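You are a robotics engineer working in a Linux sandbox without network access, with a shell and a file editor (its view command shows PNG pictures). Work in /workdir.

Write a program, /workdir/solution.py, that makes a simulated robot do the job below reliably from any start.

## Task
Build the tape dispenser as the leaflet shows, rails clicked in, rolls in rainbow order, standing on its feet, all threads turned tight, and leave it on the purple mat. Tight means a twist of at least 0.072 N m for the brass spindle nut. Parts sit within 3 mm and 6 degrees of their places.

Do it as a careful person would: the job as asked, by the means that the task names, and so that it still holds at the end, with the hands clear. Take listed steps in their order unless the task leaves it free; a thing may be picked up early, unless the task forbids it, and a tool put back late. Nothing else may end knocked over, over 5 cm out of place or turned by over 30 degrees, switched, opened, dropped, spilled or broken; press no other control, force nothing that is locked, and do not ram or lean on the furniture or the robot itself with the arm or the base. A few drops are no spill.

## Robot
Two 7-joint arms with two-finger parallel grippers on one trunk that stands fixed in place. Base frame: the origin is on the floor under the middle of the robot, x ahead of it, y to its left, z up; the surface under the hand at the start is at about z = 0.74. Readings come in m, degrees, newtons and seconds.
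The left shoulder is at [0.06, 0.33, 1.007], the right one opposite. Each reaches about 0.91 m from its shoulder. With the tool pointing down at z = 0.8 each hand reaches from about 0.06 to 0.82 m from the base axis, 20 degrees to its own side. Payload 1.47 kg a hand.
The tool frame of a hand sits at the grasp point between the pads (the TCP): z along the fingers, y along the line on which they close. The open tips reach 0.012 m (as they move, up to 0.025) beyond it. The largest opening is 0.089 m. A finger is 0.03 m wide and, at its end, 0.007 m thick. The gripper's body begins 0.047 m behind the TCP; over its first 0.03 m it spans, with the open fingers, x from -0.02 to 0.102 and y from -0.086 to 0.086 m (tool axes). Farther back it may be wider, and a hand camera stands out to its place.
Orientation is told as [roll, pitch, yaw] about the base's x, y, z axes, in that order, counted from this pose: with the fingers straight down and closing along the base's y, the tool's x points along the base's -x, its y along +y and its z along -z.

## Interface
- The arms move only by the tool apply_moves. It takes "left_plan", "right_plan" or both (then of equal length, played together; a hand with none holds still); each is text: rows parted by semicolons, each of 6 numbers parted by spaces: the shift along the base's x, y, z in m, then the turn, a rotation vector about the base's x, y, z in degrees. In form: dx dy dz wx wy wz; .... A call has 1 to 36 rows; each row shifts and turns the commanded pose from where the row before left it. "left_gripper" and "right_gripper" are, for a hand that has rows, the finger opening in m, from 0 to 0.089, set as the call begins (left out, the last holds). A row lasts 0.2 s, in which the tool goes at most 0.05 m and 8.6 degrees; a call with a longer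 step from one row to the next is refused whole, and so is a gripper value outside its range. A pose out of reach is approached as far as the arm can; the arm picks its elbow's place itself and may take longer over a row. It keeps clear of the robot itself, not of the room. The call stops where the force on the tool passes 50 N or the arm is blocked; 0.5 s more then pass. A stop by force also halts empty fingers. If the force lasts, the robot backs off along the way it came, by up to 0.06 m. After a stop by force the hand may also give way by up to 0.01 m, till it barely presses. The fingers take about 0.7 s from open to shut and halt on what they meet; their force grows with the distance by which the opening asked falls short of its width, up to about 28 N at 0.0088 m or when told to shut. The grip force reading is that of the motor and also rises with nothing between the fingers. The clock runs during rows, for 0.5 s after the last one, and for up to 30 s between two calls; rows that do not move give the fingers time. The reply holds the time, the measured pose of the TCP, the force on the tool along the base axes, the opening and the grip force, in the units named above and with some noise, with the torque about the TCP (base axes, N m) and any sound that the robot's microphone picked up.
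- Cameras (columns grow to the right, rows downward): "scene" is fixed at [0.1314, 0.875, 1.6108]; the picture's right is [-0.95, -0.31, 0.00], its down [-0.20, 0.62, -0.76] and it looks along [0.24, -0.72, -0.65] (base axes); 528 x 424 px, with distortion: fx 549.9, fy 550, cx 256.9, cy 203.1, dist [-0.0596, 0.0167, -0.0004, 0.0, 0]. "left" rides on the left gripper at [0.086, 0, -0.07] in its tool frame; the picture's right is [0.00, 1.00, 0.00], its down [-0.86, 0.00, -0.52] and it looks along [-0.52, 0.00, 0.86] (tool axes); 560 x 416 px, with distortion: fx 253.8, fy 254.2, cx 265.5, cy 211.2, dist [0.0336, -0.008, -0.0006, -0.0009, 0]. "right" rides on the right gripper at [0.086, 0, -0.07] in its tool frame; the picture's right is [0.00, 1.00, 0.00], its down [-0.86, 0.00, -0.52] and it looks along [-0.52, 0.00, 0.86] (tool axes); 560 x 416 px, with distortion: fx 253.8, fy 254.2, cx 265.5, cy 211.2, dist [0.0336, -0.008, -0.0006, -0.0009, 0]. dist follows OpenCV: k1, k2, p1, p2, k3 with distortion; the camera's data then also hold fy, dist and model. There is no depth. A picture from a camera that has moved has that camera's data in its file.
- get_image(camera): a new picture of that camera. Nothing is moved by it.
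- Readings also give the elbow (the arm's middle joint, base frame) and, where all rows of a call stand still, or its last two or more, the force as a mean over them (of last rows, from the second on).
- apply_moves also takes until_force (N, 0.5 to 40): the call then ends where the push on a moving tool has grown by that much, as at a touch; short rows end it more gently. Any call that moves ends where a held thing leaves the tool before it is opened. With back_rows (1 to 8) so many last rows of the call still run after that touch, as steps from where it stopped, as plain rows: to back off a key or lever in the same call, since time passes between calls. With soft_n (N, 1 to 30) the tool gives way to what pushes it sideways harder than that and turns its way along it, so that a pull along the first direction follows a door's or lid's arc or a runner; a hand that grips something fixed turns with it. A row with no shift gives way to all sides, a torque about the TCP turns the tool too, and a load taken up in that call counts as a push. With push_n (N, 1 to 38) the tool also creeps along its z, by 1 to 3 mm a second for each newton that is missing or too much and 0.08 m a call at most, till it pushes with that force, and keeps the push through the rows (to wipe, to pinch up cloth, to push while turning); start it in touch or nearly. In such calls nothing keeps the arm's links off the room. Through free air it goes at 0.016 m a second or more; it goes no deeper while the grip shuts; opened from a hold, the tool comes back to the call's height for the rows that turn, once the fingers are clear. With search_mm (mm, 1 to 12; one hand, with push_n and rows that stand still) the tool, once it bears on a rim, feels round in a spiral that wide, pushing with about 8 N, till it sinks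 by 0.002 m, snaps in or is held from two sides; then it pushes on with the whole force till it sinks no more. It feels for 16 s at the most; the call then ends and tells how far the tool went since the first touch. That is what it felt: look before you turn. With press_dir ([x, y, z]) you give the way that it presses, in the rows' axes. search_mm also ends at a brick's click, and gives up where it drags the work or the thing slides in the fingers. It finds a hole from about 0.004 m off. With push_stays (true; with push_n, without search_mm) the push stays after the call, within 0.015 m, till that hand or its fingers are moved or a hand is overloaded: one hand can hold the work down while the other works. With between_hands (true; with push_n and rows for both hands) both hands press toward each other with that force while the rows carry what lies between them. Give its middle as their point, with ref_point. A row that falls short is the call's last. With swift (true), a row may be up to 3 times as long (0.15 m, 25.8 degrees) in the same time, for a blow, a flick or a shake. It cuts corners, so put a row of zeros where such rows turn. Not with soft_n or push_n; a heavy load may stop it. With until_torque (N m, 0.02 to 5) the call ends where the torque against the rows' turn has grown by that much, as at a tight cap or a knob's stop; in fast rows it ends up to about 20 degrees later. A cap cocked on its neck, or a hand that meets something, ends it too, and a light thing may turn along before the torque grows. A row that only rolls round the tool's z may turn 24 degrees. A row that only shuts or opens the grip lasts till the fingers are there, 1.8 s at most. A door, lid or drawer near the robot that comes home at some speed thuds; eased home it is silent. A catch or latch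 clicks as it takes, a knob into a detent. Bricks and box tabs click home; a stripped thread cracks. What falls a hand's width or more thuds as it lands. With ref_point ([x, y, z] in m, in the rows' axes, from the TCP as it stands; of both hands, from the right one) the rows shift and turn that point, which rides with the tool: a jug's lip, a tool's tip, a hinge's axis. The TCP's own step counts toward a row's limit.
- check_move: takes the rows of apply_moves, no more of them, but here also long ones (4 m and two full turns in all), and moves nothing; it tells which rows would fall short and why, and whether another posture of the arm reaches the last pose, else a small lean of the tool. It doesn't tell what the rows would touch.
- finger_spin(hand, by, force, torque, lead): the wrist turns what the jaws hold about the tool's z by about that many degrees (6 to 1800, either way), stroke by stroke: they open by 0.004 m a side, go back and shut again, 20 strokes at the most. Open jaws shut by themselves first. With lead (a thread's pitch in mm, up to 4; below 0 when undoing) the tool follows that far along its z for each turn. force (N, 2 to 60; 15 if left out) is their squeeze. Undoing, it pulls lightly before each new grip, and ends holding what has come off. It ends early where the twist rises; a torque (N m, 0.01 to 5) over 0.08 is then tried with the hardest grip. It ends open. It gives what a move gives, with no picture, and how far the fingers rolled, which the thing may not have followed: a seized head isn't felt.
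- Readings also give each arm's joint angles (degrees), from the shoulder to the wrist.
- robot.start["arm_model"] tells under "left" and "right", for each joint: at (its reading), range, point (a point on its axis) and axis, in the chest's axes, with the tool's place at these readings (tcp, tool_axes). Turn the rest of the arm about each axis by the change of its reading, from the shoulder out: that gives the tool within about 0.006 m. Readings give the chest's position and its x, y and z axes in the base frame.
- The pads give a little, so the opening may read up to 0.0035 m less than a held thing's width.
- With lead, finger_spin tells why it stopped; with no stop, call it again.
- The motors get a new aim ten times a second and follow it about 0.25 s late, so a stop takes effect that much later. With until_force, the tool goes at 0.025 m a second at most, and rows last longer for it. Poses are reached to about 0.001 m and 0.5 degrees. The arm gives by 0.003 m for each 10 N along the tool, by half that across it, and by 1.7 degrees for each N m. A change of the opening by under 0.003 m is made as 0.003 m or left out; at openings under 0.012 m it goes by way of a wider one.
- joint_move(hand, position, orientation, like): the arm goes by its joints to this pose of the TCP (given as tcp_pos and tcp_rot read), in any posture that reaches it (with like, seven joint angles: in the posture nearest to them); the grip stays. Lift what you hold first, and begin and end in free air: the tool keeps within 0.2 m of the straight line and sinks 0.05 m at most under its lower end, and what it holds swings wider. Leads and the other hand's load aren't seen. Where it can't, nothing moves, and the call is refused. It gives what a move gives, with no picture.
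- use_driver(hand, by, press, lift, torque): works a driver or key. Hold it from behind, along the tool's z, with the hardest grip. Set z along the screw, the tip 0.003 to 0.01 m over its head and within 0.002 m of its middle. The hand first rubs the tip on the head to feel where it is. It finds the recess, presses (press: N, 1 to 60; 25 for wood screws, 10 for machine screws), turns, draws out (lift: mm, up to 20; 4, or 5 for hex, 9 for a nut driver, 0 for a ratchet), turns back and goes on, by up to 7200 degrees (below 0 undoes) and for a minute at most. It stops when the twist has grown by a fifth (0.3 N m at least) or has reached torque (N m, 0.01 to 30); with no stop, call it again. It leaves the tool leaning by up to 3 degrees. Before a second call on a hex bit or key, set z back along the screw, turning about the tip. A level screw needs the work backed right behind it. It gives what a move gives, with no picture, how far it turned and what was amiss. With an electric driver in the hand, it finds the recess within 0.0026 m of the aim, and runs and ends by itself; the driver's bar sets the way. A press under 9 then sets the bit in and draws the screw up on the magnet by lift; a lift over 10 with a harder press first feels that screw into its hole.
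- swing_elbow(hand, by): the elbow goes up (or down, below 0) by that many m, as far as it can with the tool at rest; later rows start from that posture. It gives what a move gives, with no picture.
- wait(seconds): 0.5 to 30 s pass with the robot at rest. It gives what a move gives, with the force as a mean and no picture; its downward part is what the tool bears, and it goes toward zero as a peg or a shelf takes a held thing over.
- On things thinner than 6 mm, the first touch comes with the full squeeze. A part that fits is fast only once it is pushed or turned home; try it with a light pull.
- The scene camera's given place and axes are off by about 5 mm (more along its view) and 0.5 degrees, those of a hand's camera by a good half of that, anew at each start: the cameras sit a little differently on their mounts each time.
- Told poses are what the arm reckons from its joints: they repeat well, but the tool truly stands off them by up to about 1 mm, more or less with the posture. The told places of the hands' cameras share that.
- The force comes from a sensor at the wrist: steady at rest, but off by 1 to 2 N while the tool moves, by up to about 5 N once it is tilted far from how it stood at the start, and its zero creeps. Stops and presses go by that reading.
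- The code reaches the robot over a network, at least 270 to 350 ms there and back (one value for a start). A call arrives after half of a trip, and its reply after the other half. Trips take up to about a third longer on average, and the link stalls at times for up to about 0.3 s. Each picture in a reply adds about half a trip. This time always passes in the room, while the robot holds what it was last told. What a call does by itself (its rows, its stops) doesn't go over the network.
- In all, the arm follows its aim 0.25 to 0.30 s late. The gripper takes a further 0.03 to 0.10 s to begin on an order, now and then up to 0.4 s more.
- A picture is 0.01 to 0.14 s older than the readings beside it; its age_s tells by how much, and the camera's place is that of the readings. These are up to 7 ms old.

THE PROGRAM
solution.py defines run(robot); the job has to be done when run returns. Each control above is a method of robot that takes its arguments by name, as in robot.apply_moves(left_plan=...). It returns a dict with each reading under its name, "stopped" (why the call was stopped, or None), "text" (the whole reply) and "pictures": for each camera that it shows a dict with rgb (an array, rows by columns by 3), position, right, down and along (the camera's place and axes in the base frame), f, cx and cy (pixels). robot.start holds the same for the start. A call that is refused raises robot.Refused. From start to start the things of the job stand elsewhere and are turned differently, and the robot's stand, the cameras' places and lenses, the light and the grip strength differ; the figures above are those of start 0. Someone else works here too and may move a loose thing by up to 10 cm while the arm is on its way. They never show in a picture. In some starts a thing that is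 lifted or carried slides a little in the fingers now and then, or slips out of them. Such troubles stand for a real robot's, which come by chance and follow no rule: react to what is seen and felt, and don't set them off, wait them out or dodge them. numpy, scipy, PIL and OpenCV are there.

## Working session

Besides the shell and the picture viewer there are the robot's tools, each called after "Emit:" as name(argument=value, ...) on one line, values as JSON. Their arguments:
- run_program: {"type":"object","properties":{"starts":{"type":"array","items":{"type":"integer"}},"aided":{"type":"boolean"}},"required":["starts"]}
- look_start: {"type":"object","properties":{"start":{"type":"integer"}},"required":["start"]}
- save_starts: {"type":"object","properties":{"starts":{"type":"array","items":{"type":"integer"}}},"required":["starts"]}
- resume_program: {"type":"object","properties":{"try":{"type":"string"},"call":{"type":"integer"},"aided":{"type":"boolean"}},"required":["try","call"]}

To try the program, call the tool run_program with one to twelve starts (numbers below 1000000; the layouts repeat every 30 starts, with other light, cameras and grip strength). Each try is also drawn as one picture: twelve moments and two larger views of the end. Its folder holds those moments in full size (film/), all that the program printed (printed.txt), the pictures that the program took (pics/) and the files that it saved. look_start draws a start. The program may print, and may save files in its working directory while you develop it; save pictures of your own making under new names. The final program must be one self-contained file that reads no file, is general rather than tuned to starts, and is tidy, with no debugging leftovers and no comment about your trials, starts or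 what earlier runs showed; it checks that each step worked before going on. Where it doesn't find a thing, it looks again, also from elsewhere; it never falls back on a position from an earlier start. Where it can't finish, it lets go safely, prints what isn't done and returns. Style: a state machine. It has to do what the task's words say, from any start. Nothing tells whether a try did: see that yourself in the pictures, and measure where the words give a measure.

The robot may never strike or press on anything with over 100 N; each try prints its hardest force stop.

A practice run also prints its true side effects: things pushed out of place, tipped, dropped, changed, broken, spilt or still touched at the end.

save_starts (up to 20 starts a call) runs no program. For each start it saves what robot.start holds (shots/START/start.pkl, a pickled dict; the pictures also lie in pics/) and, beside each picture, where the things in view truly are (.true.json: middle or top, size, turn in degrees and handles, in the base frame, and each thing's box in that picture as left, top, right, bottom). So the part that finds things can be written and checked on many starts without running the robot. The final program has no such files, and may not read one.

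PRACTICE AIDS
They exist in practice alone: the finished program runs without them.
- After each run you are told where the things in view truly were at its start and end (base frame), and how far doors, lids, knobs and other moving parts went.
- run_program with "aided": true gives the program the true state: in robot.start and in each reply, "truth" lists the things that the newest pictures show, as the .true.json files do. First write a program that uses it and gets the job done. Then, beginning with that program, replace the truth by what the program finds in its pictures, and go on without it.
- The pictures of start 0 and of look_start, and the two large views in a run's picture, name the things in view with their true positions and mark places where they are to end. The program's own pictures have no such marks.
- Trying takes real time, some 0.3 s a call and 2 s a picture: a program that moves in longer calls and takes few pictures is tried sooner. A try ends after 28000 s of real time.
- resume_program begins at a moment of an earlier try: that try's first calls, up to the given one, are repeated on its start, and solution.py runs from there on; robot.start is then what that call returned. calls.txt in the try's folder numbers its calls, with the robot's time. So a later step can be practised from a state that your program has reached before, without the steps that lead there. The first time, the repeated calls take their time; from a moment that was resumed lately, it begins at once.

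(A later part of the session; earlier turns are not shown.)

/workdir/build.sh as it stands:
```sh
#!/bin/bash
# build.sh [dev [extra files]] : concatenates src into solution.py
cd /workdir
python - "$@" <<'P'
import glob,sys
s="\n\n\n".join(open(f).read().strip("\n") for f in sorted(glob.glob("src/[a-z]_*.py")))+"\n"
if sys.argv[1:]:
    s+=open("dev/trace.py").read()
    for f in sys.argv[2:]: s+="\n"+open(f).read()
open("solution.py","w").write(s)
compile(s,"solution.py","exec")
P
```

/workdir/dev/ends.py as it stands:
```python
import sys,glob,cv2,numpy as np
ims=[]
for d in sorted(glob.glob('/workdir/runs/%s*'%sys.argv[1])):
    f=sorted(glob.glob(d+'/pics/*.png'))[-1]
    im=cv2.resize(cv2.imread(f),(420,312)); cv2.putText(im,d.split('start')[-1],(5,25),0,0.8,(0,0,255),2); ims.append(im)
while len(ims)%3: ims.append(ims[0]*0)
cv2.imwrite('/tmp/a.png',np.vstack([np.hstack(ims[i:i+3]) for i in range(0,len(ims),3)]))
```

```bash
cd /workdir && python dev/ends.py 039 && ./build.sh && wc -l solution.py && sed -n 1,420p solution.py
```

```text
1930 solution.py
"""Builds the washi tape dispenser with a two-armed robot.

The work is a state machine that follows the leaflet: rails, rolls, end plate, nut, and
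then the dispenser is turned onto its feet. Parts are found in the hand cameras' pictures
by fitting their outlines. Lengths are in metres and angles in degrees unless noted.
"""
import collections
import contextlib
import copy
import enum
import functools
import itertools

import cv2
import numpy as np
from scipy.ndimage import gaussian_filter1d
from scipy.optimize import minimize
from scipy.spatial import ConvexHull, cKDTree
from scipy.spatial.transform import Rotation

# ----------------------------------------------------------------------------- geometry

EX, EY, EZ = np.eye(3)
TOOL_DOWN = np.diag([-1.0, 1.0, -1.0])


def vec(*values):
    return np.array(values, float)


def norm(v):
    return np.linalg.norm(v, axis=-1)


def unit(v):
    return v / (norm(v)[..., None] + 1e-12)


def turn(rotvec):
    """Rotation matrix of a rotation vector in degrees."""
    return cv2.Rodrigues(np.radians(np.asarray(rotvec, float)))[0]


def rotvec_of(R):
    return Rotation.from_matrix(R).as_rotvec(degrees=True)


def wrap(angle, period=360.0):
    return (angle + period / 2) % period - period / 2


def bearing(v):
    return float(np.degrees(np.arctan2(v[1], v[0])))


def angle_between(a, b):
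    return float(np.degrees(np.arccos(np.clip(unit(a) @ unit(b), -1, 1))))


def tool_axes(side, lean=0.0):
    """The tool pointing down with its camera at the bearing side, fingers leaning that way."""
    return turn(EZ * (side + 180)) @ TOOL_DOWN @ turn(EY * lean)


def swing_of(R):
    """The shortest turn that leans a tool from straight down to these axes."""
    return unit(np.cross(-EZ, R[:, 2])) * angle_between(-EZ, R[:, 2])


def side_of(R):
    """The bearing of the tool's camera once the tool is swung back to straight down."""
    return bearing(turn(-swing_of(R)) @ R[:, 0])


class Pose:
    """A rigid placement. pose @ pose composes, pose(points) maps points out of the frame."""

    def __init__(self, p=(0, 0, 0), R=np.eye(3)):
        self.p, self.R = np.array(p, float), np.array(R, float)

    def __call__(self, points):
        return np.asarray(points, float) @ self.R.T + self.p

    def __matmul__(self, other):
        return Pose(self(other.p), self.R @ other.R)

    def inverse(self):
        return Pose(-self.p @ self.R, self.R.T)

    def shifted(self, shift):
        return Pose(self.p + shift, self.R)

    def raised(self, height):
        return self.shifted(EZ * height)

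    def turned(self, rotvec, pivot=None):
        R, pivot = turn(rotvec), self.p if pivot is None else pivot
        return Pose(pivot + R @ (self.p - pivot), R @ self.R)

    def backed(self, distance):
        return self.shifted(-distance * self.axis)

    @property
    def axis(self):
        return self.R[:, 2]

    @property
    def yaw(self):
        return bearing(self.R[:, 0])

    @property
    def tilt(self):
        return angle_between(self.axis, EZ)


# ------------------------------------------------------------------------------- shapes

MAT_TOP, MAT_THICK = 0.752, 0.012
PLATE_THICK = 0.012
RAIL_HOLES = (vec(0.033, -0.015, 0), vec(-0.033, -0.015, 0))
FOOT_EDGE, HEAD_EDGE = -0.030, 0.024
SPINDLE_SHOULDER, SPINDLE_TOP = 0.120, 0.141
RAIL_LENGTH, RAIL_SEAT = 0.126, 0.004
SOCKETS = (vec(0, 0.028, RAIL_SEAT), vec(0, -0.028, RAIL_SEAT))
RAILS_WIDTH = 0.078
BLOCK_TOP = 0.036
ROLL_RADIUS, ROLL_HEIGHT = 0.020, 0.015
NUT_HEIGHT, NUT_PITCH = 0.014, 0.001
RAINBOW = ("red", "orange", "yellow", "green", "teal", "blue", "purple")

# Middle and half width of hue, and least saturation, in a picture balanced on the mat.
COLOURS = {
    "red": (354, 15, 0.30), "orange": (26, 11, 0.36), "yellow": (51, 13, 0.26),
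    "green": (112, 32, 0.18), "teal": (178, 22, 0.20), "blue": (226, 20, 0.28),
    "purple": (272, 20, 0.30), "wood": (14, 19, 0.17), "brass": (38, 20, 0.38),
}


def ring(radius, z, n=36):
    a = np.arange(n) * 2 * np.pi / n
    return np.c_[radius * np.cos(a), radius * np.sin(a), np.full(n, z)]


def rounded(corners, radius):
    """A convex polygon with its corners rounded."""
    corners, points = np.array(corners, float), []
    for i, corner in enumerate(corners):
        a, b = unit(corners[i - 1] - corner), unit(corners[(i + 1) % len(corners)] - corner)
        half = np.arccos(a @ b) / 2
        middle = corner + unit(a + b) * radius / np.sin(half)
        first, last = (corner + d * radius / np.tan(half) - middle for d in (a, b))
        points += [middle + radius * unit(first + (last - first) * t) for t in np.linspace(0, 1, 5)]
    return np.array(points)


class Solid:
    """A convex piece of a thing. A flat one is a mark on a face, such as a rim."""

    def __init__(self, vertices, colour=None, flat=False):
        self.vertices, self.colour, self.flat = np.array(vertices, float), colour, flat
        if not flat:
            self.planes = np.unique(np.round(ConvexHull(self.vertices).equations, 6), axis=0)

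    def crossing(self, eye, points):
        """Whether the rays from eye (at 0) through points (at 1) meet the solid, and where."""
        gap = self.planes[:, :3] @ eye + self.planes[:, 3] + 1e-4
        rate = (points - eye) @ self.planes[:, :3].T
        t = -gap / np.where(np.abs(rate) < 1e-12, 1e-12, rate)
        enter = np.where(rate < 0, t, -np.inf).max(1)
        leave = np.where(rate >= 0, t, np.inf).min(1)
        return (enter < leave) & (leave > 0), enter

    def moved(self, pose):
        solid = copy.copy(self)
        solid.vertices = pose(self.vertices)
        if not self.flat:
            normals = self.planes[:, :3] @ pose.R.T
            solid.planes = np.c_[normals, self.planes[:, 3] - normals @ pose.p]
        return solid

    def faces(self, eye):
        """Whether it shows to the eye. A mark does from the side on which its corners run anticlockwise."""
        a, b, c = self.vertices[:3]
        return not self.flat or np.cross(b - a, c - b) @ (eye - a) > 0


def lathe(profile, colour=None):
    return Solid(np.vstack([ring(r, z) for r, z in profile]), colour)


def disc(radius, z, colour=None):
    return Solid(ring(radius, z), colour, flat=True)


def prism(outline, low, high, colour=None):
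    return Solid(np.vstack([np.c_[outline, np.full(len(outline), z)] for z in (low, high)]), colour)


def box(xs, ys, zs, colour=None):
    return Solid([(x, y, z) for x in xs for y in ys for z in zs], colour)


def placed(shape, pose):
    return [solid.moved(pose) for solid in shape]


PLATE_OUTLINE = rounded([(-0.050, FOOT_EDGE), (0.050, FOOT_EDGE), (0.046, -0.006), (0.018, HEAD_EDGE),
                         (-0.018, HEAD_EDGE), (-0.046, -0.006)], 0.0047)
SPINDLE_PROFILE = [(0.0115, PLATE_THICK), (0.0115, 0.1167), (0.010, 0.1185)]
SPINDLE = [lathe(SPINDLE_PROFILE)]
PLATE = [prism(PLATE_OUTLINE, 0, PLATE_THICK, "wood")]
FRAME = PLATE + [lathe(SPINDLE_PROFILE, "wood"),
                 lathe([(0.005, 0.1185), (0.005, 0.1306), (0.004, 0.1316)], "wood"),
                 lathe([(0.003, 0.1316), (0.003, SPINDLE_TOP - 0.001), (0.002, SPINDLE_TOP)], "brass")]
RAIL = [lathe([(0.006, 0.008), (0.006, 0.116)]),
        lathe([(0.004, 0.116), (0.004, 0.123), (0.0026, RAIL_LENGTH)]),
        lathe([(0.003, 0.0), (0.004, 0.002), (0.004, 0.008)])]
# A rail mirrors what is around it. Only what faces up has a colour of its own.
LYING_RAIL = [lathe([(0.0055, 0.010), (0.0055, 0.115)], "grey"), lathe([(0.004, 0.0), (0.004, 0.008)], "dark"), RAIL[1]]
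STANDING_RAIL = [lathe([(0.006, 0.115), (0.006, 0.117), (0.003, RAIL_LENGTH)], "grey")]
TENON = np.vstack([ring(0.002, z, 8) for z in (-0.002, 0.001, 0.004, 0.007)])
BLOCK = [box((-0.015, 0.015), (-0.05, 0.05), (0, BLOCK_TOP), "wood")]
NUT = [lathe([(0.0108, 0), (0.0108, NUT_HEIGHT - 0.0008), (0.010, NUT_HEIGHT)], "brass"),
       disc(0.010, NUT_HEIGHT, "brass")]
ROLLS = {colour: [lathe([(ROLL_RADIUS, 0), (ROLL_RADIUS, ROLL_HEIGHT)], colour), disc(0.0133, ROLL_HEIGHT)]
         for colour in RAINBOW + ("black",)}
ENVELOPE = [prism(PLATE_OUTLINE, 0, SPINDLE_SHOULDER + PLATE_THICK + NUT_HEIGHT)]
FOOTPRINT = np.array([(x, FOOT_EDGE, z) for x in (-0.05, 0.05) for z in (0, SPINDLE_SHOULDER + PLATE_THICK)])

FULL_OPEN = 0.089


def tip_reach(opening):
    """How far the finger tips lie beyond the TCP: the fingers swing on links."""
    return 0.055 * np.sqrt(1 - (opening / 0.110 - 0.149) ** 2) - 0.0290


@functools.lru_cache(maxsize=64)
def fingers(opening):
    """The fingers in the tool's frame, and the links that carry them."""
    tip, blades, links = tip_reach(opening), [], []
    root = tip - 0.040
    pad = rounded([(-0.0149, root), (0.0149, root), (0.0149, tip - 0.0015), (-0.0149, tip - 0.0015)], 0.0032)
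    back = rounded([(-0.0156, root), (0.0156, root), (0.0156, tip), (-0.0156, tip)], 0.004)
    for sign in (-1, 1):
        def across(*depths):
            return [sign * (opening / 2 + d) for d in depths]
        blades += [Solid([(x, y, z) for x, z in pad for y in across(0.0002, 0.0022)], "dark"),
                   Solid([(x, y, z) for x, z in back for y in across(0.0022, 0.0075)], "dark"),
                   box((-0.0062, 0.0062), across(0.0022, 0.0154), (root, tip - 0.0106), "dark")]
        knuckle = [(y, z) for y in across(0.002, 0.030) for z in (tip - 0.051, tip - 0.039)]
        pivots = [(sign * y, -0.067) for y in (0.005, 0.068 + 0.2 * opening)]
        links.append(Solid([(x, y, z) for x in (-0.018, 0.018) for y, z in knuckle + pivots]))
    return blades, links


def slab(outline, half_width):
    """A piece of the gripper from its outline as seen along the closing line."""
    return Solid([(x, y, z) for x, z in outline for y in (-half_width, half_width)])


BODY = [slab([(-0.020, -0.047), (0.031, -0.047), (0.038, -0.15), (-0.038, -0.15)], 0.051),
        slab([(0.073, -0.078), (0.098, -0.064), (0.109, -0.089), (0.086, -0.105), (0.033, -0.130)], 0.015),
        slab([(-0.057, -0.080), (-0.030, -0.080), (-0.030, -0.125), (-0.057, -0.125)], 0.025),
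        lathe([(0.055, -0.30), (0.055, -0.145)])]


def gripper(opening):
    return sum(fingers(opening), BODY)


def cloud(shape, spacing=0.005):
    """Points along the edges of a shape's pieces, for telling how near it comes to the hand."""
    points = []
    for solid in shape:
        if not solid.flat:
            for triangle in solid.vertices[ConvexHull(solid.vertices).simplices]:
                for a, b in zip(triangle, np.roll(triangle, 1, 0)):
                    points.append(np.linspace(a, b, 2 + int(norm(b - a) / spacing)))
    points = np.vstack(points)
    return points[np.unique(np.round(points / spacing), axis=0, return_index=True)[1]]


def clearance(solids, pose, points):
    """The least distance from the solids, placed at the pose, to the points (0.1 at most)."""
    local, least = pose.inverse()(points), 0.1
    for solid in solids:
        if not solid.flat:
            near = local[((local > solid.vertices.min(0) - least) & (local < solid.vertices.max(0) + least)).all(1)]
            if len(near):
                least = min(least, (near @ solid.planes[:, :3].T + solid.planes[:, 3]).max(1).min())
    return least


def lowest(solids, pose):
    return min(pose(solid.vertices)[:, 2].min() for solid in solids)


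def above(solids, level):
    """The corners of what stands out above a level, of each upright solid that does."""
    return [np.maximum(solid.vertices, (-np.inf, -np.inf, level)) for solid in solids
            if solid.vertices[:, 2].max() > level]


# ------------------------------------------------------------------------------- vision

MAT_COLOUR = vec(0.78, 0.70, 0.84)
PALM = box((-0.03, 0.036), (-0.04, 0.04), (-0.066, -0.060))


def mat_colour(rgb):
    """The colour that the mat has in a picture. White paper under a blue cast is lilac too, but less so."""
    r, g, b = cv2.split(rgb)
    pixels = rgb[(b > 1.02 * g) & (b < 1.4 * g) & (r > 0.97 * g) & (r < 1.3 * g) & (g > 0.3) & (b < 0.99)]
    if len(pixels) < 0.02 * g.size:
        return MAT_COLOUR
    lilac = (pixels[:, 0] + pixels[:, 2]) / (2 * pixels[:, 1])
    return np.median(pixels[lilac > np.percentile(lilac, 98) - 0.09], 0)


class View:
    """One picture of a hand's camera, which sits at mount in the frame of the tool."""

    def __init__(self, picture, tool, opening, mount):
        self.tool, self.opening, self.mount = tool, opening, mount
        self.focal = vec(picture["f"], picture.get("fy", picture["f"]))
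        self.centre = vec(picture["cx"], picture["cy"])
        self.dist = np.array(picture.get("dist", np.zeros(5)), float)
        rgb = picture["rgb"].astype(np.float32) / 255
        self.size = vec(rgb.shape[1], rgb.shape[0])
        self.light = rgb ** 2.2
        smooth = cv2.GaussianBlur(rgb, (0, 0), 0.8)
        r, g, b = cv2.split(smooth)
        balanced = (smooth * MAT_COLOUR / mat_colour(smooth[:int(0.9 * len(smooth))])).astype(np.float32)
        self.hue, self.saturation, self.value = cv2.split(cv2.cvtColor(balanced, cv2.COLOR_RGB2HSV))
        self.lilac = balanced @ vec(0.5, -1, 0.5) / (self.value + 0.05)
        self.glare = (r > 0.93) & (g > 0.93) & (g > (r + b) / 2 - 0.02)
        self.masks = {}
        self.free = self.unhidden(sum(fingers(opening), []))

    @property
    def camera(self):
        return self.tool @ self.mount

    def covered(self, bodies):
        """The pixels that convex bodies with these corners cover, with a margin."""
        hidden = np.zeros(self.hue.shape, np.uint8)
        for corners in bodies:
            cv2.fillConvexPoly(hidden, cv2.convexHull(self.project(corners).round().astype(np.int32)), 1)
        return cv2.dilate(hidden, np.ones((7, 7))) > 0

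    def unhidden(self, solids):
        """The pixels that neither these solids of the tool nor the gripper's body cover."""
        hidden = self.covered(self.tool(solid.vertices) for solid in solids + [PALM])
        hidden[:4] = hidden[:, :4] = hidden[:, -4:] = hidden[int(0.92 * len(hidden)):] = True
        return ~hidden

    def without(self, solids, level=0.0):
        """The same view with the pixels left out that these solids cover where they rise above the level."""
        view = copy.copy(self)
        view.free = self.free & ~self.covered(above(solids, level))
        return view

    def project(self, points, camera=None):
        camera = camera or self.camera
        c = (points - camera.p) @ camera.R
        depth = np.maximum(c[..., 2], 1e-3)
        x, y = np.clip(c[..., 0] / depth, -1.8, 1.8), np.clip(c[..., 1] / depth, -1.8, 1.8)
        k1, k2, p1, p2, k3 = self.dist
        r2 = x * x + y * y
        gain = 1 + r2 * (k1 + r2 * (k2 + r2 * k3))
        u = x * gain + 2 * p1 * x * y + p2 * (r2 + 2 * x * x)
        v = y * gain + p1 * (r2 + 2 * y * y) + 2 * p2 * x * y
        return np.stack([u, v], -1) * self.focal + self.centre

    def on_level(self, pixels, z=MAT_TOP):
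        """Where the rays of these pixels meet the height z."""
        K = np.array([[self.focal[0], 0, self.centre[0]], [0, self.focal[1], self.centre[1]], [0, 0, 1]])
        xy = cv2.undistortPoints(np.asarray(pixels, float).reshape(-1, 1, 2), K, self.dist).reshape(-1, 2)
        camera = self.camera
        rays = np.c_[xy, np.ones(len(xy))] @ camera.R.T
        return camera.p + rays * ((z - camera.p[2]) / np.minimum(rays[:, 2], -1e-3))[:, None]

    def at(self, image, pixels):
        index = np.clip(np.round(pixels), 0, self.size - 1).astype(int)
        return image[index[..., 1], index[..., 0]]

    def mask(self, colour):
        if colour not in self.masks:
            hue, saturation, value = self.hue, self.saturation, self.value
            if colour == "dark":
                mask = (value < 0.42) & (saturation * value < 0.09) & ((value < 0.28) | (self.lilac < 0.07))
            elif colour == "black":
                mask = (value < 0.52) & (saturation * value < 0.09) & ((value < 0.28) | (self.lilac < 0.105))
            elif colour == "grey":
                greyer = cv2.morphologyEx(self.lilac, cv2.MORPH_BLACKHAT, np.ones((25, 25))) > 0.045
                mask = (greyer | (self.lilac < 0.06)) & (saturation < 0.15) & (value > 0.35)
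            elif colour == "mat":
                mask = (np.abs(wrap(hue - 280)) < 50) & (saturation < 0.28) & (self.lilac > 0.065) & (value > 0.3)
                mask &= self.mask("black") == 0
            else:
                middle, half_width, least = COLOURS[colour]
                mask = (np.abs(wrap(hue - middle)) < half_width) & (saturation > least) & (value > 0.1)
                mask &= saturation * value > (0.12 if colour in RAINBOW else 0.05)
                if colour == "brass":
                    mask |= self.glare | (np.abs(hue - 52) < 18) & (value > 0.8) & (self.lilac < 0.02)
            self.masks[colour] = mask.astype(np.float32)
        return self.masks[colour]

    def mat_area(self):
        """The pixels within the mat's outline."""
        if "area" not in self.masks:
            mat = cv2.morphologyEx((self.mask("mat") * self.free).astype(np.uint8), cv2.MORPH_OPEN, np.ones((9, 9)))
            _, labels, stats, _ = cv2.connectedComponentsWithStats(mat)
            sizes = stats[:, cv2.CC_STAT_AREA] * (np.arange(len(stats)) > 0)
            points = cv2.findNonZero((sizes[labels] > max(0.2 * sizes.max(), 2000)).astype(np.uint8))
            self.masks["area"] = np.zeros_like(mat)
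            if points is not None:
                cv2.fillConvexPoly(self.masks["area"], cv2.convexHull(points), 1)
        return self.masks["area"]
```

View /tmp/a.png

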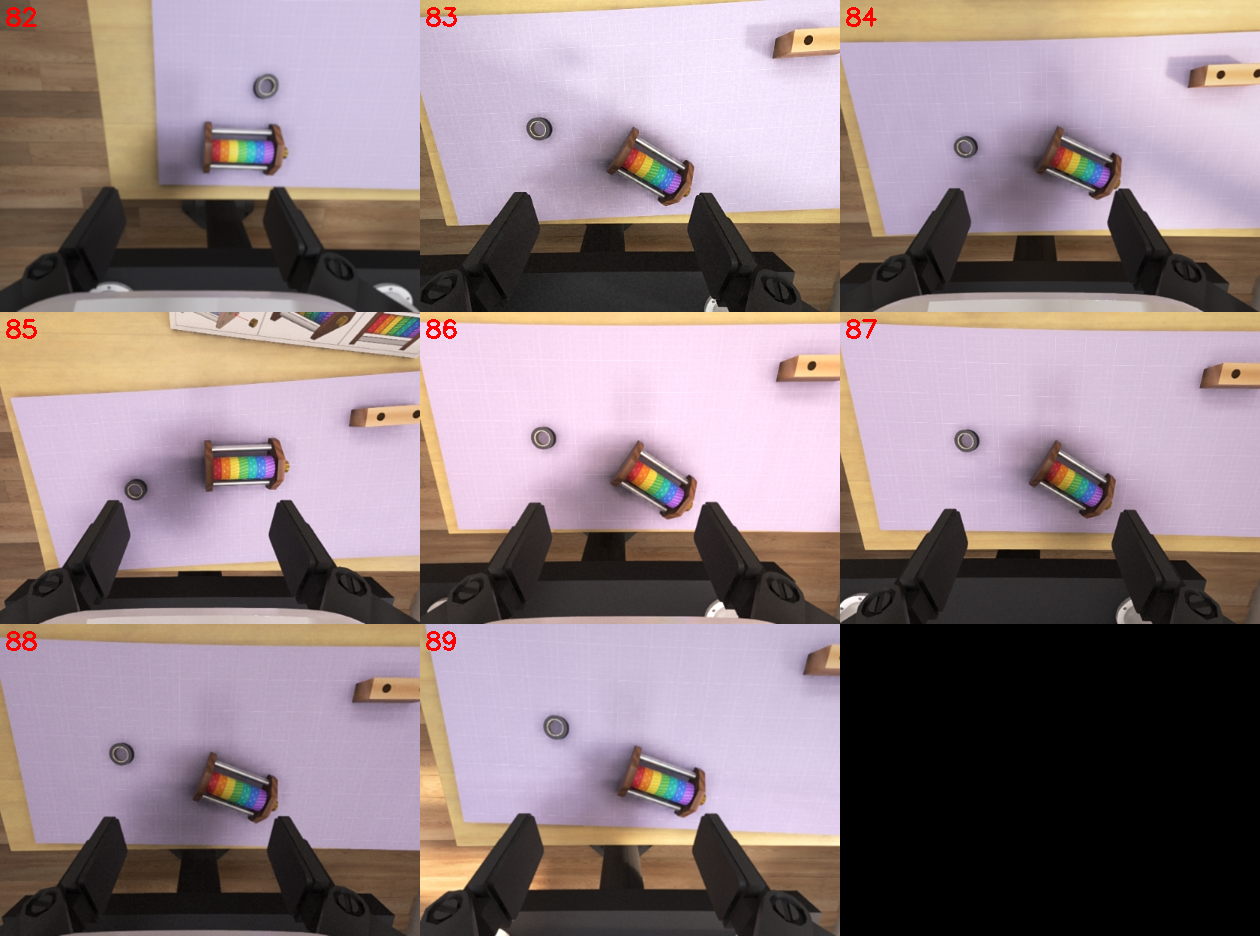

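```bash
cd /workdir && sed -n 420,900p solution.py
```

```text
        return self.masks["area"]

    def share(self, points, colour=None):
        """The share of these points that are in sight and, if one is given, show the colour."""
        return float(self.at(self.free * self.mask(colour) if colour else self.free, self.project(points)).mean())

    def outline(self, shape, pose, around=(), free=None):
        """Points on the shape's visible outline: in its frame, as pixels, their normals, colours and tolerances."""
        camera, found = self.camera, []
        eye = pose.inverse()(camera.p)
        for solid in shape:
            local = (camera.inverse() @ pose)(solid.vertices)
            if local[:, 2].min() < 0.015 or not solid.faces(eye):
                continue
            first = cv2.convexHull((1000 * local[:, :2] / local[:, 2:]).astype(np.float32), returnPoints=False)[:, 0]
            second = np.roll(first, -1)
            pixels = self.project(pose(solid.vertices))
            sides = pixels[second] - pixels[first]
            ends = np.r_[0, np.cumsum(norm(sides))]
            along = np.arange(1.0, ends[-1], max(2.0, ends[-1] / 150))
            i = np.searchsorted(ends, along) - 1
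            part = ((along - ends[i]) / norm(sides)[i])[:, None]
            points = solid.vertices[first[i]] * (1 - part) + solid.vertices[second[i]] * part
            pixels = self.project(pose(points))
            keep = self.at(self.free if free is None else free, pixels)
            for other in shape:
                if other is not solid and not other.flat:
                    met, enter = other.crossing(eye, points)
                    alike = other.colour == solid.colour and not solid.flat
                    keep &= ~(met & (alike | (enter < 0.998)))
            for other in around:
                if not other.flat:
                    met, enter = other.crossing(camera.p, pose(points))
                    keep &= ~(met & (enter < 0.998))
            normals = unit(sides[i]) @ [[0, -1], [1, 0]]
            colours = np.full(len(points), str(solid.colour), "U8")
            tolerances = np.maximum(0.8, 0.0005 * self.focal[0] / norm(points - eye))
            found.append([column[keep] for column in (points, pixels, normals, colours, tolerances)])
        return [np.concatenate(column) for column in zip(*found)] if found else [np.zeros((0, 3))] * 5

    def edges(self, pixels, normals, colours, reach):
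        """The likeliest edge along each normal: its distance in pixels and its strength."""
        step = 0.25 if reach < 4 else 0.5
        t = np.arange(-reach - 4, reach + 4.01, step)
        sideways = normals @ [[0, 1], [-1, 0]]
        grid = pixels[:, None] + normals[:, None] * t[None, :, None]

        def profile(image, offset=0.0):
            at = (grid + offset * sideways[:, None]).astype(np.float32)
            return cv2.remap(image, at[..., 0], at[..., 1], cv2.INTER_LINEAR, borderMode=cv2.BORDER_REPLICATE)

        light = sum(profile(self.light, offset) for offset in (-1, 0, 1)) / 3
        change = gaussian_filter1d(light, 0.7 / step, axis=1, order=1) / step
        level = gaussian_filter1d(light, 2.5 / step, axis=1) + 0.004
        shade = (change * unit(level)).sum(2)
        size = norm(change - 0.5 * shade[..., None] * unit(level))
        peak = (size >= np.roll(size, 1, 1)) & (size > np.roll(size, -1, 1)) & (np.abs(t) <= reach)
        strength = size / norm(level) ** 0.55
        merit = np.minimum(strength, 0.08) * peak * np.exp(-0.5 * (t / reach) ** 2)
        merit[np.isin(colours, ("wood", "dark", "black"))[:, None] & (change[..., 2] < 0.15 * norm(change))] *= 0.1
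        for colour in set(colours) - {"None"}:
            rows, shift = colours == colour, int((3.5 if colour == "wood" else 2.5) / step)
            inside = gaussian_filter1d(profile(self.mask(colour))[rows], 1 / step, axis=1)
            merit[rows] *= 0.2 + np.clip(np.roll(inside, shift, 1) - np.roll(inside, -shift, 1), 0, 1)
        rows, best = np.arange(len(pixels)), np.clip(merit.argmax(1), 1, len(t) - 2)
        a, b, c = (size[rows, best + k] for k in (-1, 0, 1))
        fine = np.clip((a - c) / (2 * (a - 2 * b + c) - 1e-12), -1, 1)
        return t[best] + step * fine, np.where(merit[rows, best] > 0, strength[rows, best], 0)


def spread(shift, tilt=0.0, yaw=0.0, height=None):
    """How far a fit may move a thing from its guess: x, y, z and turns about them."""
    return vec(shift, shift, shift if height is None else height, tilt, tilt, yaw)


ON_MAT = spread(0.02, yaw=20, height=0.0)
PERCHED = spread(0.0015, tilt=1.5, yaw=2, height=0.004)
ADRIFT = spread(0.02, tilt=15, yaw=20, height=0.01)
FIXED = spread(0.0)
MOUNT_SPREAD = spread(0.008, 0.3, 0.3)


class Match:
    """A fitted pose. support is the share of its visible outline, of count points, that lies on edges."""

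    def __init__(self, pose, support, count):
        self.pose, self.support, self.count = pose, support, count

    def merit(self, count):
        """The support, if it rests on so many points at least."""
        return self.support if self.count >= count else 0.0


def fit(views, shape, guess, freedom, reaches=(8, 5, 3, 2, 1.5), around=(), axes=np.eye(3), pivot=(0, 0, 0)):
    """Fit a shape's outline to the edges in the views. freedom counts in axes, about the shape's pivot."""
    pivot = guess(pivot)

    def pose_of(x):
        return guess.turned(axes @ (x[3:] * freedom[3:]), pivot).shifted(axes @ (x[:3] * freedom[:3]))

    def trace(x):
        return [(view,) + tuple(view.outline(shape, pose_of(x), around)) for view in views]

    def project(x, view, points):
        return view.project(pose_of(x)(points))

    x, support, count = snap_to_edges(trace, project, freedom > 0, reaches)
    return Match(pose_of(x), support, count)


def snap_to_edges(trace, project, active, reaches):
    """Move the unknowns x, each of prior spread 1, until the traced outlines lie on edges."""
    x, support, count = np.zeros(len(active)), 0.0, 0
    steps = np.eye(len(x))[active] * 1e-3
    for reach in reaches:
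        found = []
        for view, points, pixels, normals, colours, tolerances in trace(x):
            if len(points):
                moves = [((project(x + s, view, points) - pixels) * normals).sum(1) / 1e-3 for s in steps]
                slopes = np.reshape(moves, (len(steps), len(points))).T
                found.append((*view.edges(pixels, normals, colours, reach), slopes, tolerances))
        if not found:
            return x, 0.0, 0
        error, strength, J, tolerance = (np.concatenate(column) for column in zip(*found))
        trust, move = np.clip(strength / 0.025, 0, 1) ** 2, np.zeros(len(steps))
        for width in np.geomspace(reach, max(reach / 5, 0.35), 6):
            weight = trust / (1 + ((error - J @ move) / width) ** 2) ** 2 / max(width, 1.0) ** 2
            move = np.linalg.solve((J.T * weight) @ J + np.eye(len(steps)), J.T @ (weight * error) - x[active])
        x[active] += move
        support, count = float(np.mean((np.abs(error - J @ move) < tolerance) & (strength > 0.008))), len(error)
    return x, support, count


def calibrate(views, shape=None, guess=None):
    """Find where the views' camera sits on the tool: from the fingers and, if given, a thing on the mat."""
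    mount = views[0].mount
    freedom = np.r_[MOUNT_SPREAD, FIXED if shape is None else spread(0.01, yaw=5, height=0.003)]

    def mount_of(x):
        return mount @ Pose(x[:3] * freedom[:3], turn(x[3:6] * freedom[3:6]))

    def pose_of(x):
        return guess.turned(x[9:] * freedom[9:]).shifted(x[6:9] * freedom[6:9])

    def trace(x):
        traces = []
        for view in views:
            view.mount = mount_of(x)
            blades, links = fingers(view.opening)
            points, *rest = view.outline(blades, view.tool, free=view.unhidden(links))
            traces.append((view, np.c_[view.tool(points), np.zeros(len(points))], *rest))
            if shape is not None:
                points, *rest = view.outline(shape, pose_of(x))
                traces.append((view, np.c_[points, np.ones(len(points))], *rest))
        return traces

    def project(x, view, points):
        world = pose_of(x)(points[:, :3]) if points[0, 3] else points[:, :3]
        return view.project(world, view.tool @ mount_of(x))

    reaches = (24, 16, 10, 6, 4, 2.5, 1.5, 1.5) if shape is None else (4, 2.5, 1.5, 1.5)
    x, support, count = snap_to_edges(trace, project, freedom > 0, reaches)
    for view in views:
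        view.mount = mount_of(x)
        view.free = view.unhidden(sum(fingers(view.opening), []))
    return Match(mount_of(x), support, count), None if shape is None else pose_of(x)


# ------------------------------------------------------------------------------- search


def templates(view, shape, pose):
    """For each colour of a shape, weights that favour it where it shows and not around the shape."""
    solids = [solid for solid in placed(shape, pose) if solid.faces(view.camera.p)]
    solids.sort(key=lambda solid: -norm(solid.vertices - view.camera.p).max())
    hulls = [cv2.convexHull(view.project(solid.vertices).astype(np.float32))[:, 0] for solid in solids]
    low = np.floor(np.vstack(hulls).min(0)).astype(int) - 6
    width, height = np.minimum(np.ceil(np.vstack(hulls).max(0)).astype(int) + 7 - low, 700)
    colours, labels = list({solid.colour: None for solid in solids}), np.zeros((height, width), np.uint8)
    for solid, hull in zip(solids, hulls):
        corners = np.round((hull - low) * 16).astype(np.int32)
        cv2.fillConvexPoly(labels, corners, 1 + colours.index(solid.colour), shift=4)
    whole = np.minimum(labels, 1)
    rim = cv2.dilate(whole, np.ones((11, 11))) - cv2.dilate(whole, np.ones((3, 3)))
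    areas = {colour: cv2.erode(np.uint8(labels == 1 + i), np.ones((3, 3)))
             for i, colour in enumerate(colours) if colour}
    total = sum(np.sqrt(area.sum()) for area in areas.values())
    return low, {colour: np.float32((area / area.sum() - rim / max(rim.sum(), 1)) * np.sqrt(area.sum()) / total)
                 for colour, area in areas.items() if area.any()}


def likeness(view, shape, pose, roam=0):
    """How well its colours fill the shape (1 at best) if it may roam by so many pixels, and its shift."""
    low, weights = templates(view, shape, pose)
    scores = np.zeros((2 * roam + 1, 2 * roam + 1), np.float32)
    for colour, weight in weights.items():
        size = (weight.shape[1] + 2 * roam, weight.shape[0] + 2 * roam)
        window = cv2.warpAffine((view.mask(colour) - 0.5) * view.free, np.c_[np.eye(2), roam - low], size)
        scores += cv2.matchTemplate(window, weight, cv2.TM_CCORR)
    _, best, _, place = cv2.minMaxLoc(scores)
    return best, np.array(place) - roam


def blobs(mask):
    """The middles and the sizes, in pixels, of the largest patches of a mask."""
    _, _, stats, middles = cv2.connectedComponentsWithStats(
        cv2.morphologyEx(mask.astype(np.uint8), cv2.MORPH_OPEN, np.ones((2, 2))))
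    areas = stats[:, cv2.CC_STAT_AREA]
    return [(middles[i], np.sqrt(areas[i])) for i in np.argsort(-areas[1:])[:10] + 1 if 25 <= areas[i] < 30000]


def search(view, shape, anchors, rests, patches):
    """The likeliest poses of a shape that lies in one of its rests, with one of its anchors on a patch."""
    guesses = []
    for middle, size in patches:
        tried = []
        for rest, anchor in itertools.product(rests, anchors):
            level = MAT_TOP + rest(anchor)[2]
            start = view.on_level(middle, level)[0]
            pose = rest.shifted(start - rest(anchor))
            score, shift = likeness(view, shape, pose, roam=12 + int(size / 3))
            tried.append((score, pose.shifted(view.on_level(middle + shift, level)[0] - start)))
        guesses += likeliest(tried, 2)
    return [pose for _, pose in likeliest(guesses, 5)]


def likeliest(guesses, count):
    return [guess for guess in sorted(guesses, key=lambda guess: -guess[0])[:count] if guess[0] > 0.4]


def climb(views, shape, guess, freedom, pivot):
    """Move a shape from a guess to where its colours fill it best."""
    steps = np.diag(freedom)[freedom > 0] / 8

    def pose_of(x):
        return guess.turned((x @ steps)[3:], guess(pivot)).shifted((x @ steps)[:3])

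    def cost(x):
        return 0.002 * x @ x - np.mean([likeness(view, shape, pose_of(x))[0] for view in views])

    start = np.vstack([np.zeros(len(steps)), np.eye(len(steps))])
    options = dict(initial_simplex=start, maxfev=18 * len(steps))
    return pose_of(minimize(cost, start[0], method="Nelder-Mead", options=options).x)


def resting(shape, tilt=(0, 0, 0), step=360, span=360):
    """The poses in which a shape, tilted so, lies on level ground: one for each step of yaw."""
    poses = [Pose(R=turn(EZ * yaw) @ turn(tilt)) for yaw in range(0, span, step)]
    return [pose.raised(-lowest(shape, pose)) for pose in poses]


# --------------------------------------------------------------------------------- arms

CAMERA_MOUNT = Pose((0.086, 0, -0.07), turn(EY * -31.1) @ turn(EZ * 90))


class Setback(Exception):
    """A step did not work and has to be tried again."""


class Kinematics:
    """One arm's chain of joints, from the model that the robot tells."""

    def __init__(self, model, chest):
        self.at, self.limits = np.array(model["at"]), np.array(model["range"])
        self.points, self.axes = chest(model["point"]), unit(np.array(model["axis"])) @ chest.R.T
        self.tool = chest @ Pose(model["tcp"], Rotation.from_matrix(np.array(model["tool_axes"]).T).as_matrix())
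        self.shoulder = self.points[0]
        self.sense = np.sign(self.axes[0, 2])

    def forward(self, angles):
        link, points, axes = Pose(), [], []
        for axis, point, change in zip(self.axes, self.points, angles - self.at):
            points.append(link(point))
            axes.append(link.R @ axis)
            link = link @ Pose().turned(axis * change, point)
        return link @ self.tool, np.array(points), np.array(axes)

    def heading(self, pose):
        return bearing(pose.p - self.shoulder)

    def approach(self, angles, pose):
        """Move all joints but the third toward a pose. Gives the angles and whether they got there."""
        angles, free = angles.copy(), [0, 1, 3, 4, 5, 6]
        for _ in range(25):
            tool, points, axes = self.forward(angles)
            error = np.r_[pose.p - tool.p, 0.3 * np.radians(rotvec_of(pose.R @ tool.R.T))]
            if norm(error) < 5e-4:
                return angles, True
            J = np.hstack([np.cross(axes, tool.p - points), 0.3 * axes])[free].T
            step = np.degrees(np.linalg.solve(J.T @ J + 1e-4 * np.eye(6), J.T @ error))
            angles[free] += step * min(1.0, 25 / np.abs(step).max())
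        return angles, False

    def solve(self, pose):
        """Joint angles for a pose with the elbow straight up, or None where that is not easy to reach."""
        heading, swing = self.heading(pose), swing_of(pose.R)
        angles = vec(self.sense * heading, 10, 0, 120, 0, 50, -self.sense * wrap(side_of(pose.R) - heading))
        wrist = pose.backed(0.25).p
        for share in np.linspace(1, 0, 1 + int(norm(swing) // 15))[:-1]:
            angles, _ = self.approach(angles, pose.turned(-swing * share, (pose.p + wrist) / 2))
        angles, there = self.approach(angles, pose)
        inside = (angles > self.limits[:, 0] + 12) & (angles < self.limits[:, 1] - 12)
        wrist = self.forward(angles)[1][5]
        roomy = wrist[2] > MAT_TOP + 0.09 and wrist[0] > 0.12 and angles[1] > -72 and angles[3] > 48
        return angles if there and inside.all() and roomy else None


class Link:
    """The line to the robot. It keeps the latest readings and the sounds heard."""

    def __init__(self, robot):
        self.robot, self.readings, self.sounds = robot, robot.start, ""

    def call(self, control, **arguments):
        try:
            self.readings = getattr(self.robot, control)(**arguments)
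        except self.robot.Refused as refusal:
            raise Setback(f"the robot refused a move: {refusal}")
        self.sounds += " ".join(line for line in self.readings["text"].splitlines() if line.startswith("heard"))
        return self.readings["stopped"]


class Arm:
    """One arm. target is its commanded pose; load is the part that it holds, at grip in the tool's frame."""

    def __init__(self, link, hand):
        self.link, self.hand, start = link, hand, link.robot.start
        chest = Pose(start["chest position"], np.array(start["chest axes"]).T)
        self.kinematics = Kinematics(start["arm_model"][hand], chest)
        self.rest = Pose(self.kinematics.shoulder * (1, 1.4, 0) + (0.27, 0, 1.0), tool_axes(0))
        self.mount, self.tuned = CAMERA_MOUNT, False
        self.load = self.grip = self.span = None
        self.bracing = False
        self.target = self.pose

    def reading(self, name):
        return np.array(self.link.readings[f"{self.hand}_{name}"])

    @property
    def pose(self):
        return Pose(self.reading("tcp_pos"),
                    Rotation.from_euler("xyz", self.reading("tcp_rot"), degrees=True).as_matrix() @ TOOL_DOWN)

    @property
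    def width(self):
        return float(self.reading("width"))

    @property
    def twisted(self):
        """Whether the upper arm has rolled far from where the elbow is straight up."""
        return abs(self.reading("joint angles")[2]) > 75

    @property
    def held(self):
        """Where the load is."""
        return self.pose @ self.grip

    @property
    def skew(self):
        """The lean that the tool has when its load is upright."""
        return bearing((-self.grip.axis[2], self.grip.axis[0]))

    def solids(self, opening=0.0):
        """The gripper and its load, in the tool's frame."""
        return gripper(round(max(self.width, opening), 3)) + (placed(self.load.shape, self.grip) if self.load else [])

    def facing(self, point, side, lean=0.0):
        """The tool's pose at a point with the camera on that side of the arm's heading."""
        return Pose(point, tool_axes(self.kinematics.heading(Pose(point)) + side, lean))

    def side(self, pose):
        """On which side of the arm's heading the camera is at this pose of the tool."""
        return wrap(side_of(pose.R) - self.kinematics.heading(pose))

    def reaches(self, *poses):
        return all(self.kinematics.solve(pose) is not None for pose in poses)

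    def distance(self, point):
        return norm((point - self.kinematics.shoulder)[..., :2])

    def view(self, picture):
        return View(picture, self.pose, self.width, self.mount)

    def look(self):
        return self.view(self.link.robot.get_image(camera=self.hand)["pictures"][self.hand])

    def play(self, poses, opening=None, **options):
        """Command one row for each pose. Gives why the rows were stopped, or None."""
        if opening is not None:
            options[f"{self.hand}_gripper"] = float(opening)
        for first in range(0, len(poses), 36):
            chain = [self.target] + poses[first:first + 36]
            rows = [np.r_[b.p - a.p, rotvec_of(b.R @ a.R.T)] for a, b in zip(chain, chain[1:])]
            plan = ";".join(" ".join(f"{value:.6f}" for value in row) for row in rows)
            stopped = self.link.call("apply_moves", **{f"{self.hand}_plan": plan}, **options)
            self.target = chain[-1]
            if stopped:
                way, off = unit(chain[-1].p - chain[0].p), self.pose.p - chain[-1].p
                on_line = norm(off - way * (way @ off)) < 0.003 and "measured one" not in stopped
                on_line &= norm(rotvec_of(self.pose.R @ chain[-1].R.T)) < 1.5
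                self.target = chain[-1].shifted(way * (way @ off)) if on_line else self.pose
            self.check_load()
            if stopped:
                return stopped
        return None

    def seize(self, part, grip):
        """Count what the fingers have shut on as the load."""
        part.lose()
        self.load, self.grip, self.span, part.held = part, grip, self.width, True

    def unload(self):
        part, self.load = self.load, None
        part.lose(self.held)
        return part

    def check_load(self):
        if self.load and self.width < self.span - 0.004:
            raise Setback(f"the {self.unload().name} slipped out of the fingers")

    def release(self, play):
        """Let go of the load. Where it is has to be seen afterwards."""
        self.unload()
        self.set_jaws(min(self.span + play, FULL_OPEN))

    def go(self, *goals, step=0.03, opening=None, still=1, **options):
        """Go straight through the goals, by at most step in a row."""
        poses = [self.target]
        for goal in goals:
            last = poses[-1]
            shift, rotation = goal.p - last.p, rotvec_of(goal.R @ last.R.T)
            count = int(max(np.ceil(norm(shift) / step - 1e-3), np.ceil(norm(rotation) / 8.3 - 1e-3)))
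            poses += [last.turned(rotation * t).shifted(shift * t) for t in np.linspace(0, 1, count + 1)[1:]]
        return self.play(poses[1:] + poses[-1:] * still, opening, **options)

    def feel(self, goal, force, step=0.002):
        """Go slowly to the goal. Tells whether the tool met something on the way."""
        return self.go(goal, step=step, still=0, until_force=force) is not None

    def aim(self, goal, point):
        """Bring a point that rides with the tool closely to where the goal puts it."""
        self.go(goal, step=0.015)
        for _ in range(2):
            miss = (goal(point) - self.pose(point)) * (1, 1, 0)
            if norm(miss) > 0.0008:
                self.target = self.target.shifted(-0.6 * miss)
                self.go(goal)

    def screw(self, angle, step, sink=0.0, pivot=None, **options):
        """Turn about the plumb line through the pivot, clockwise from above, and sink meanwhile."""
        shares = np.linspace(0, 1, int(np.ceil(abs(angle) / step)) + 1)[1:]
        return self.play([self.target.turned(-EZ * angle * t, pivot).raised(-sink * t) for t in shares], **options)

    def set_jaws(self, opening):
        self.play([self.target] * 4, opening)

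    def jump(self, pose):
        """Go by the joints, which also brings the elbow up."""
        angles = Rotation.from_matrix(pose.R @ TOOL_DOWN).as_euler("xyz", degrees=True)
        self.link.call("joint_move", hand=self.hand, position=pose.p.tolist(), orientation=angles.tolist(),
                       like=self.kinematics.solve(pose).tolist())
        self.target = pose

    def line(self, goal, step):
        """Poses from here to the goal, rolling the way that keeps the wrist within its range."""
        ends = []
        for pose in (self.target, goal):
            heading = self.kinematics.heading(pose)
            ends.append(np.r_[pose.p, swing_of(pose.R), heading + wrap(side_of(pose.R) - heading)])
        change = ends[1] - ends[0]
        count = int(max(1, np.ceil(norm(change[:3]) / step), np.ceil(norm(change[3:]) / 8)))
        return [Pose(v[:3], turn(v[3:6]) @ tool_axes(v[6])) for v in np.linspace(*ends, count + 1)]


# -------------------------------------------------------------------------------- parts


def pinch(point, R, width, beyond, ground=MAT_TOP):
    """The tool's pose that has the point between the fingers, their tips so far beyond it and off the ground."""
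    pose = Pose(point - (tip_reach(width) - beyond) * R[:, 2], R)
```

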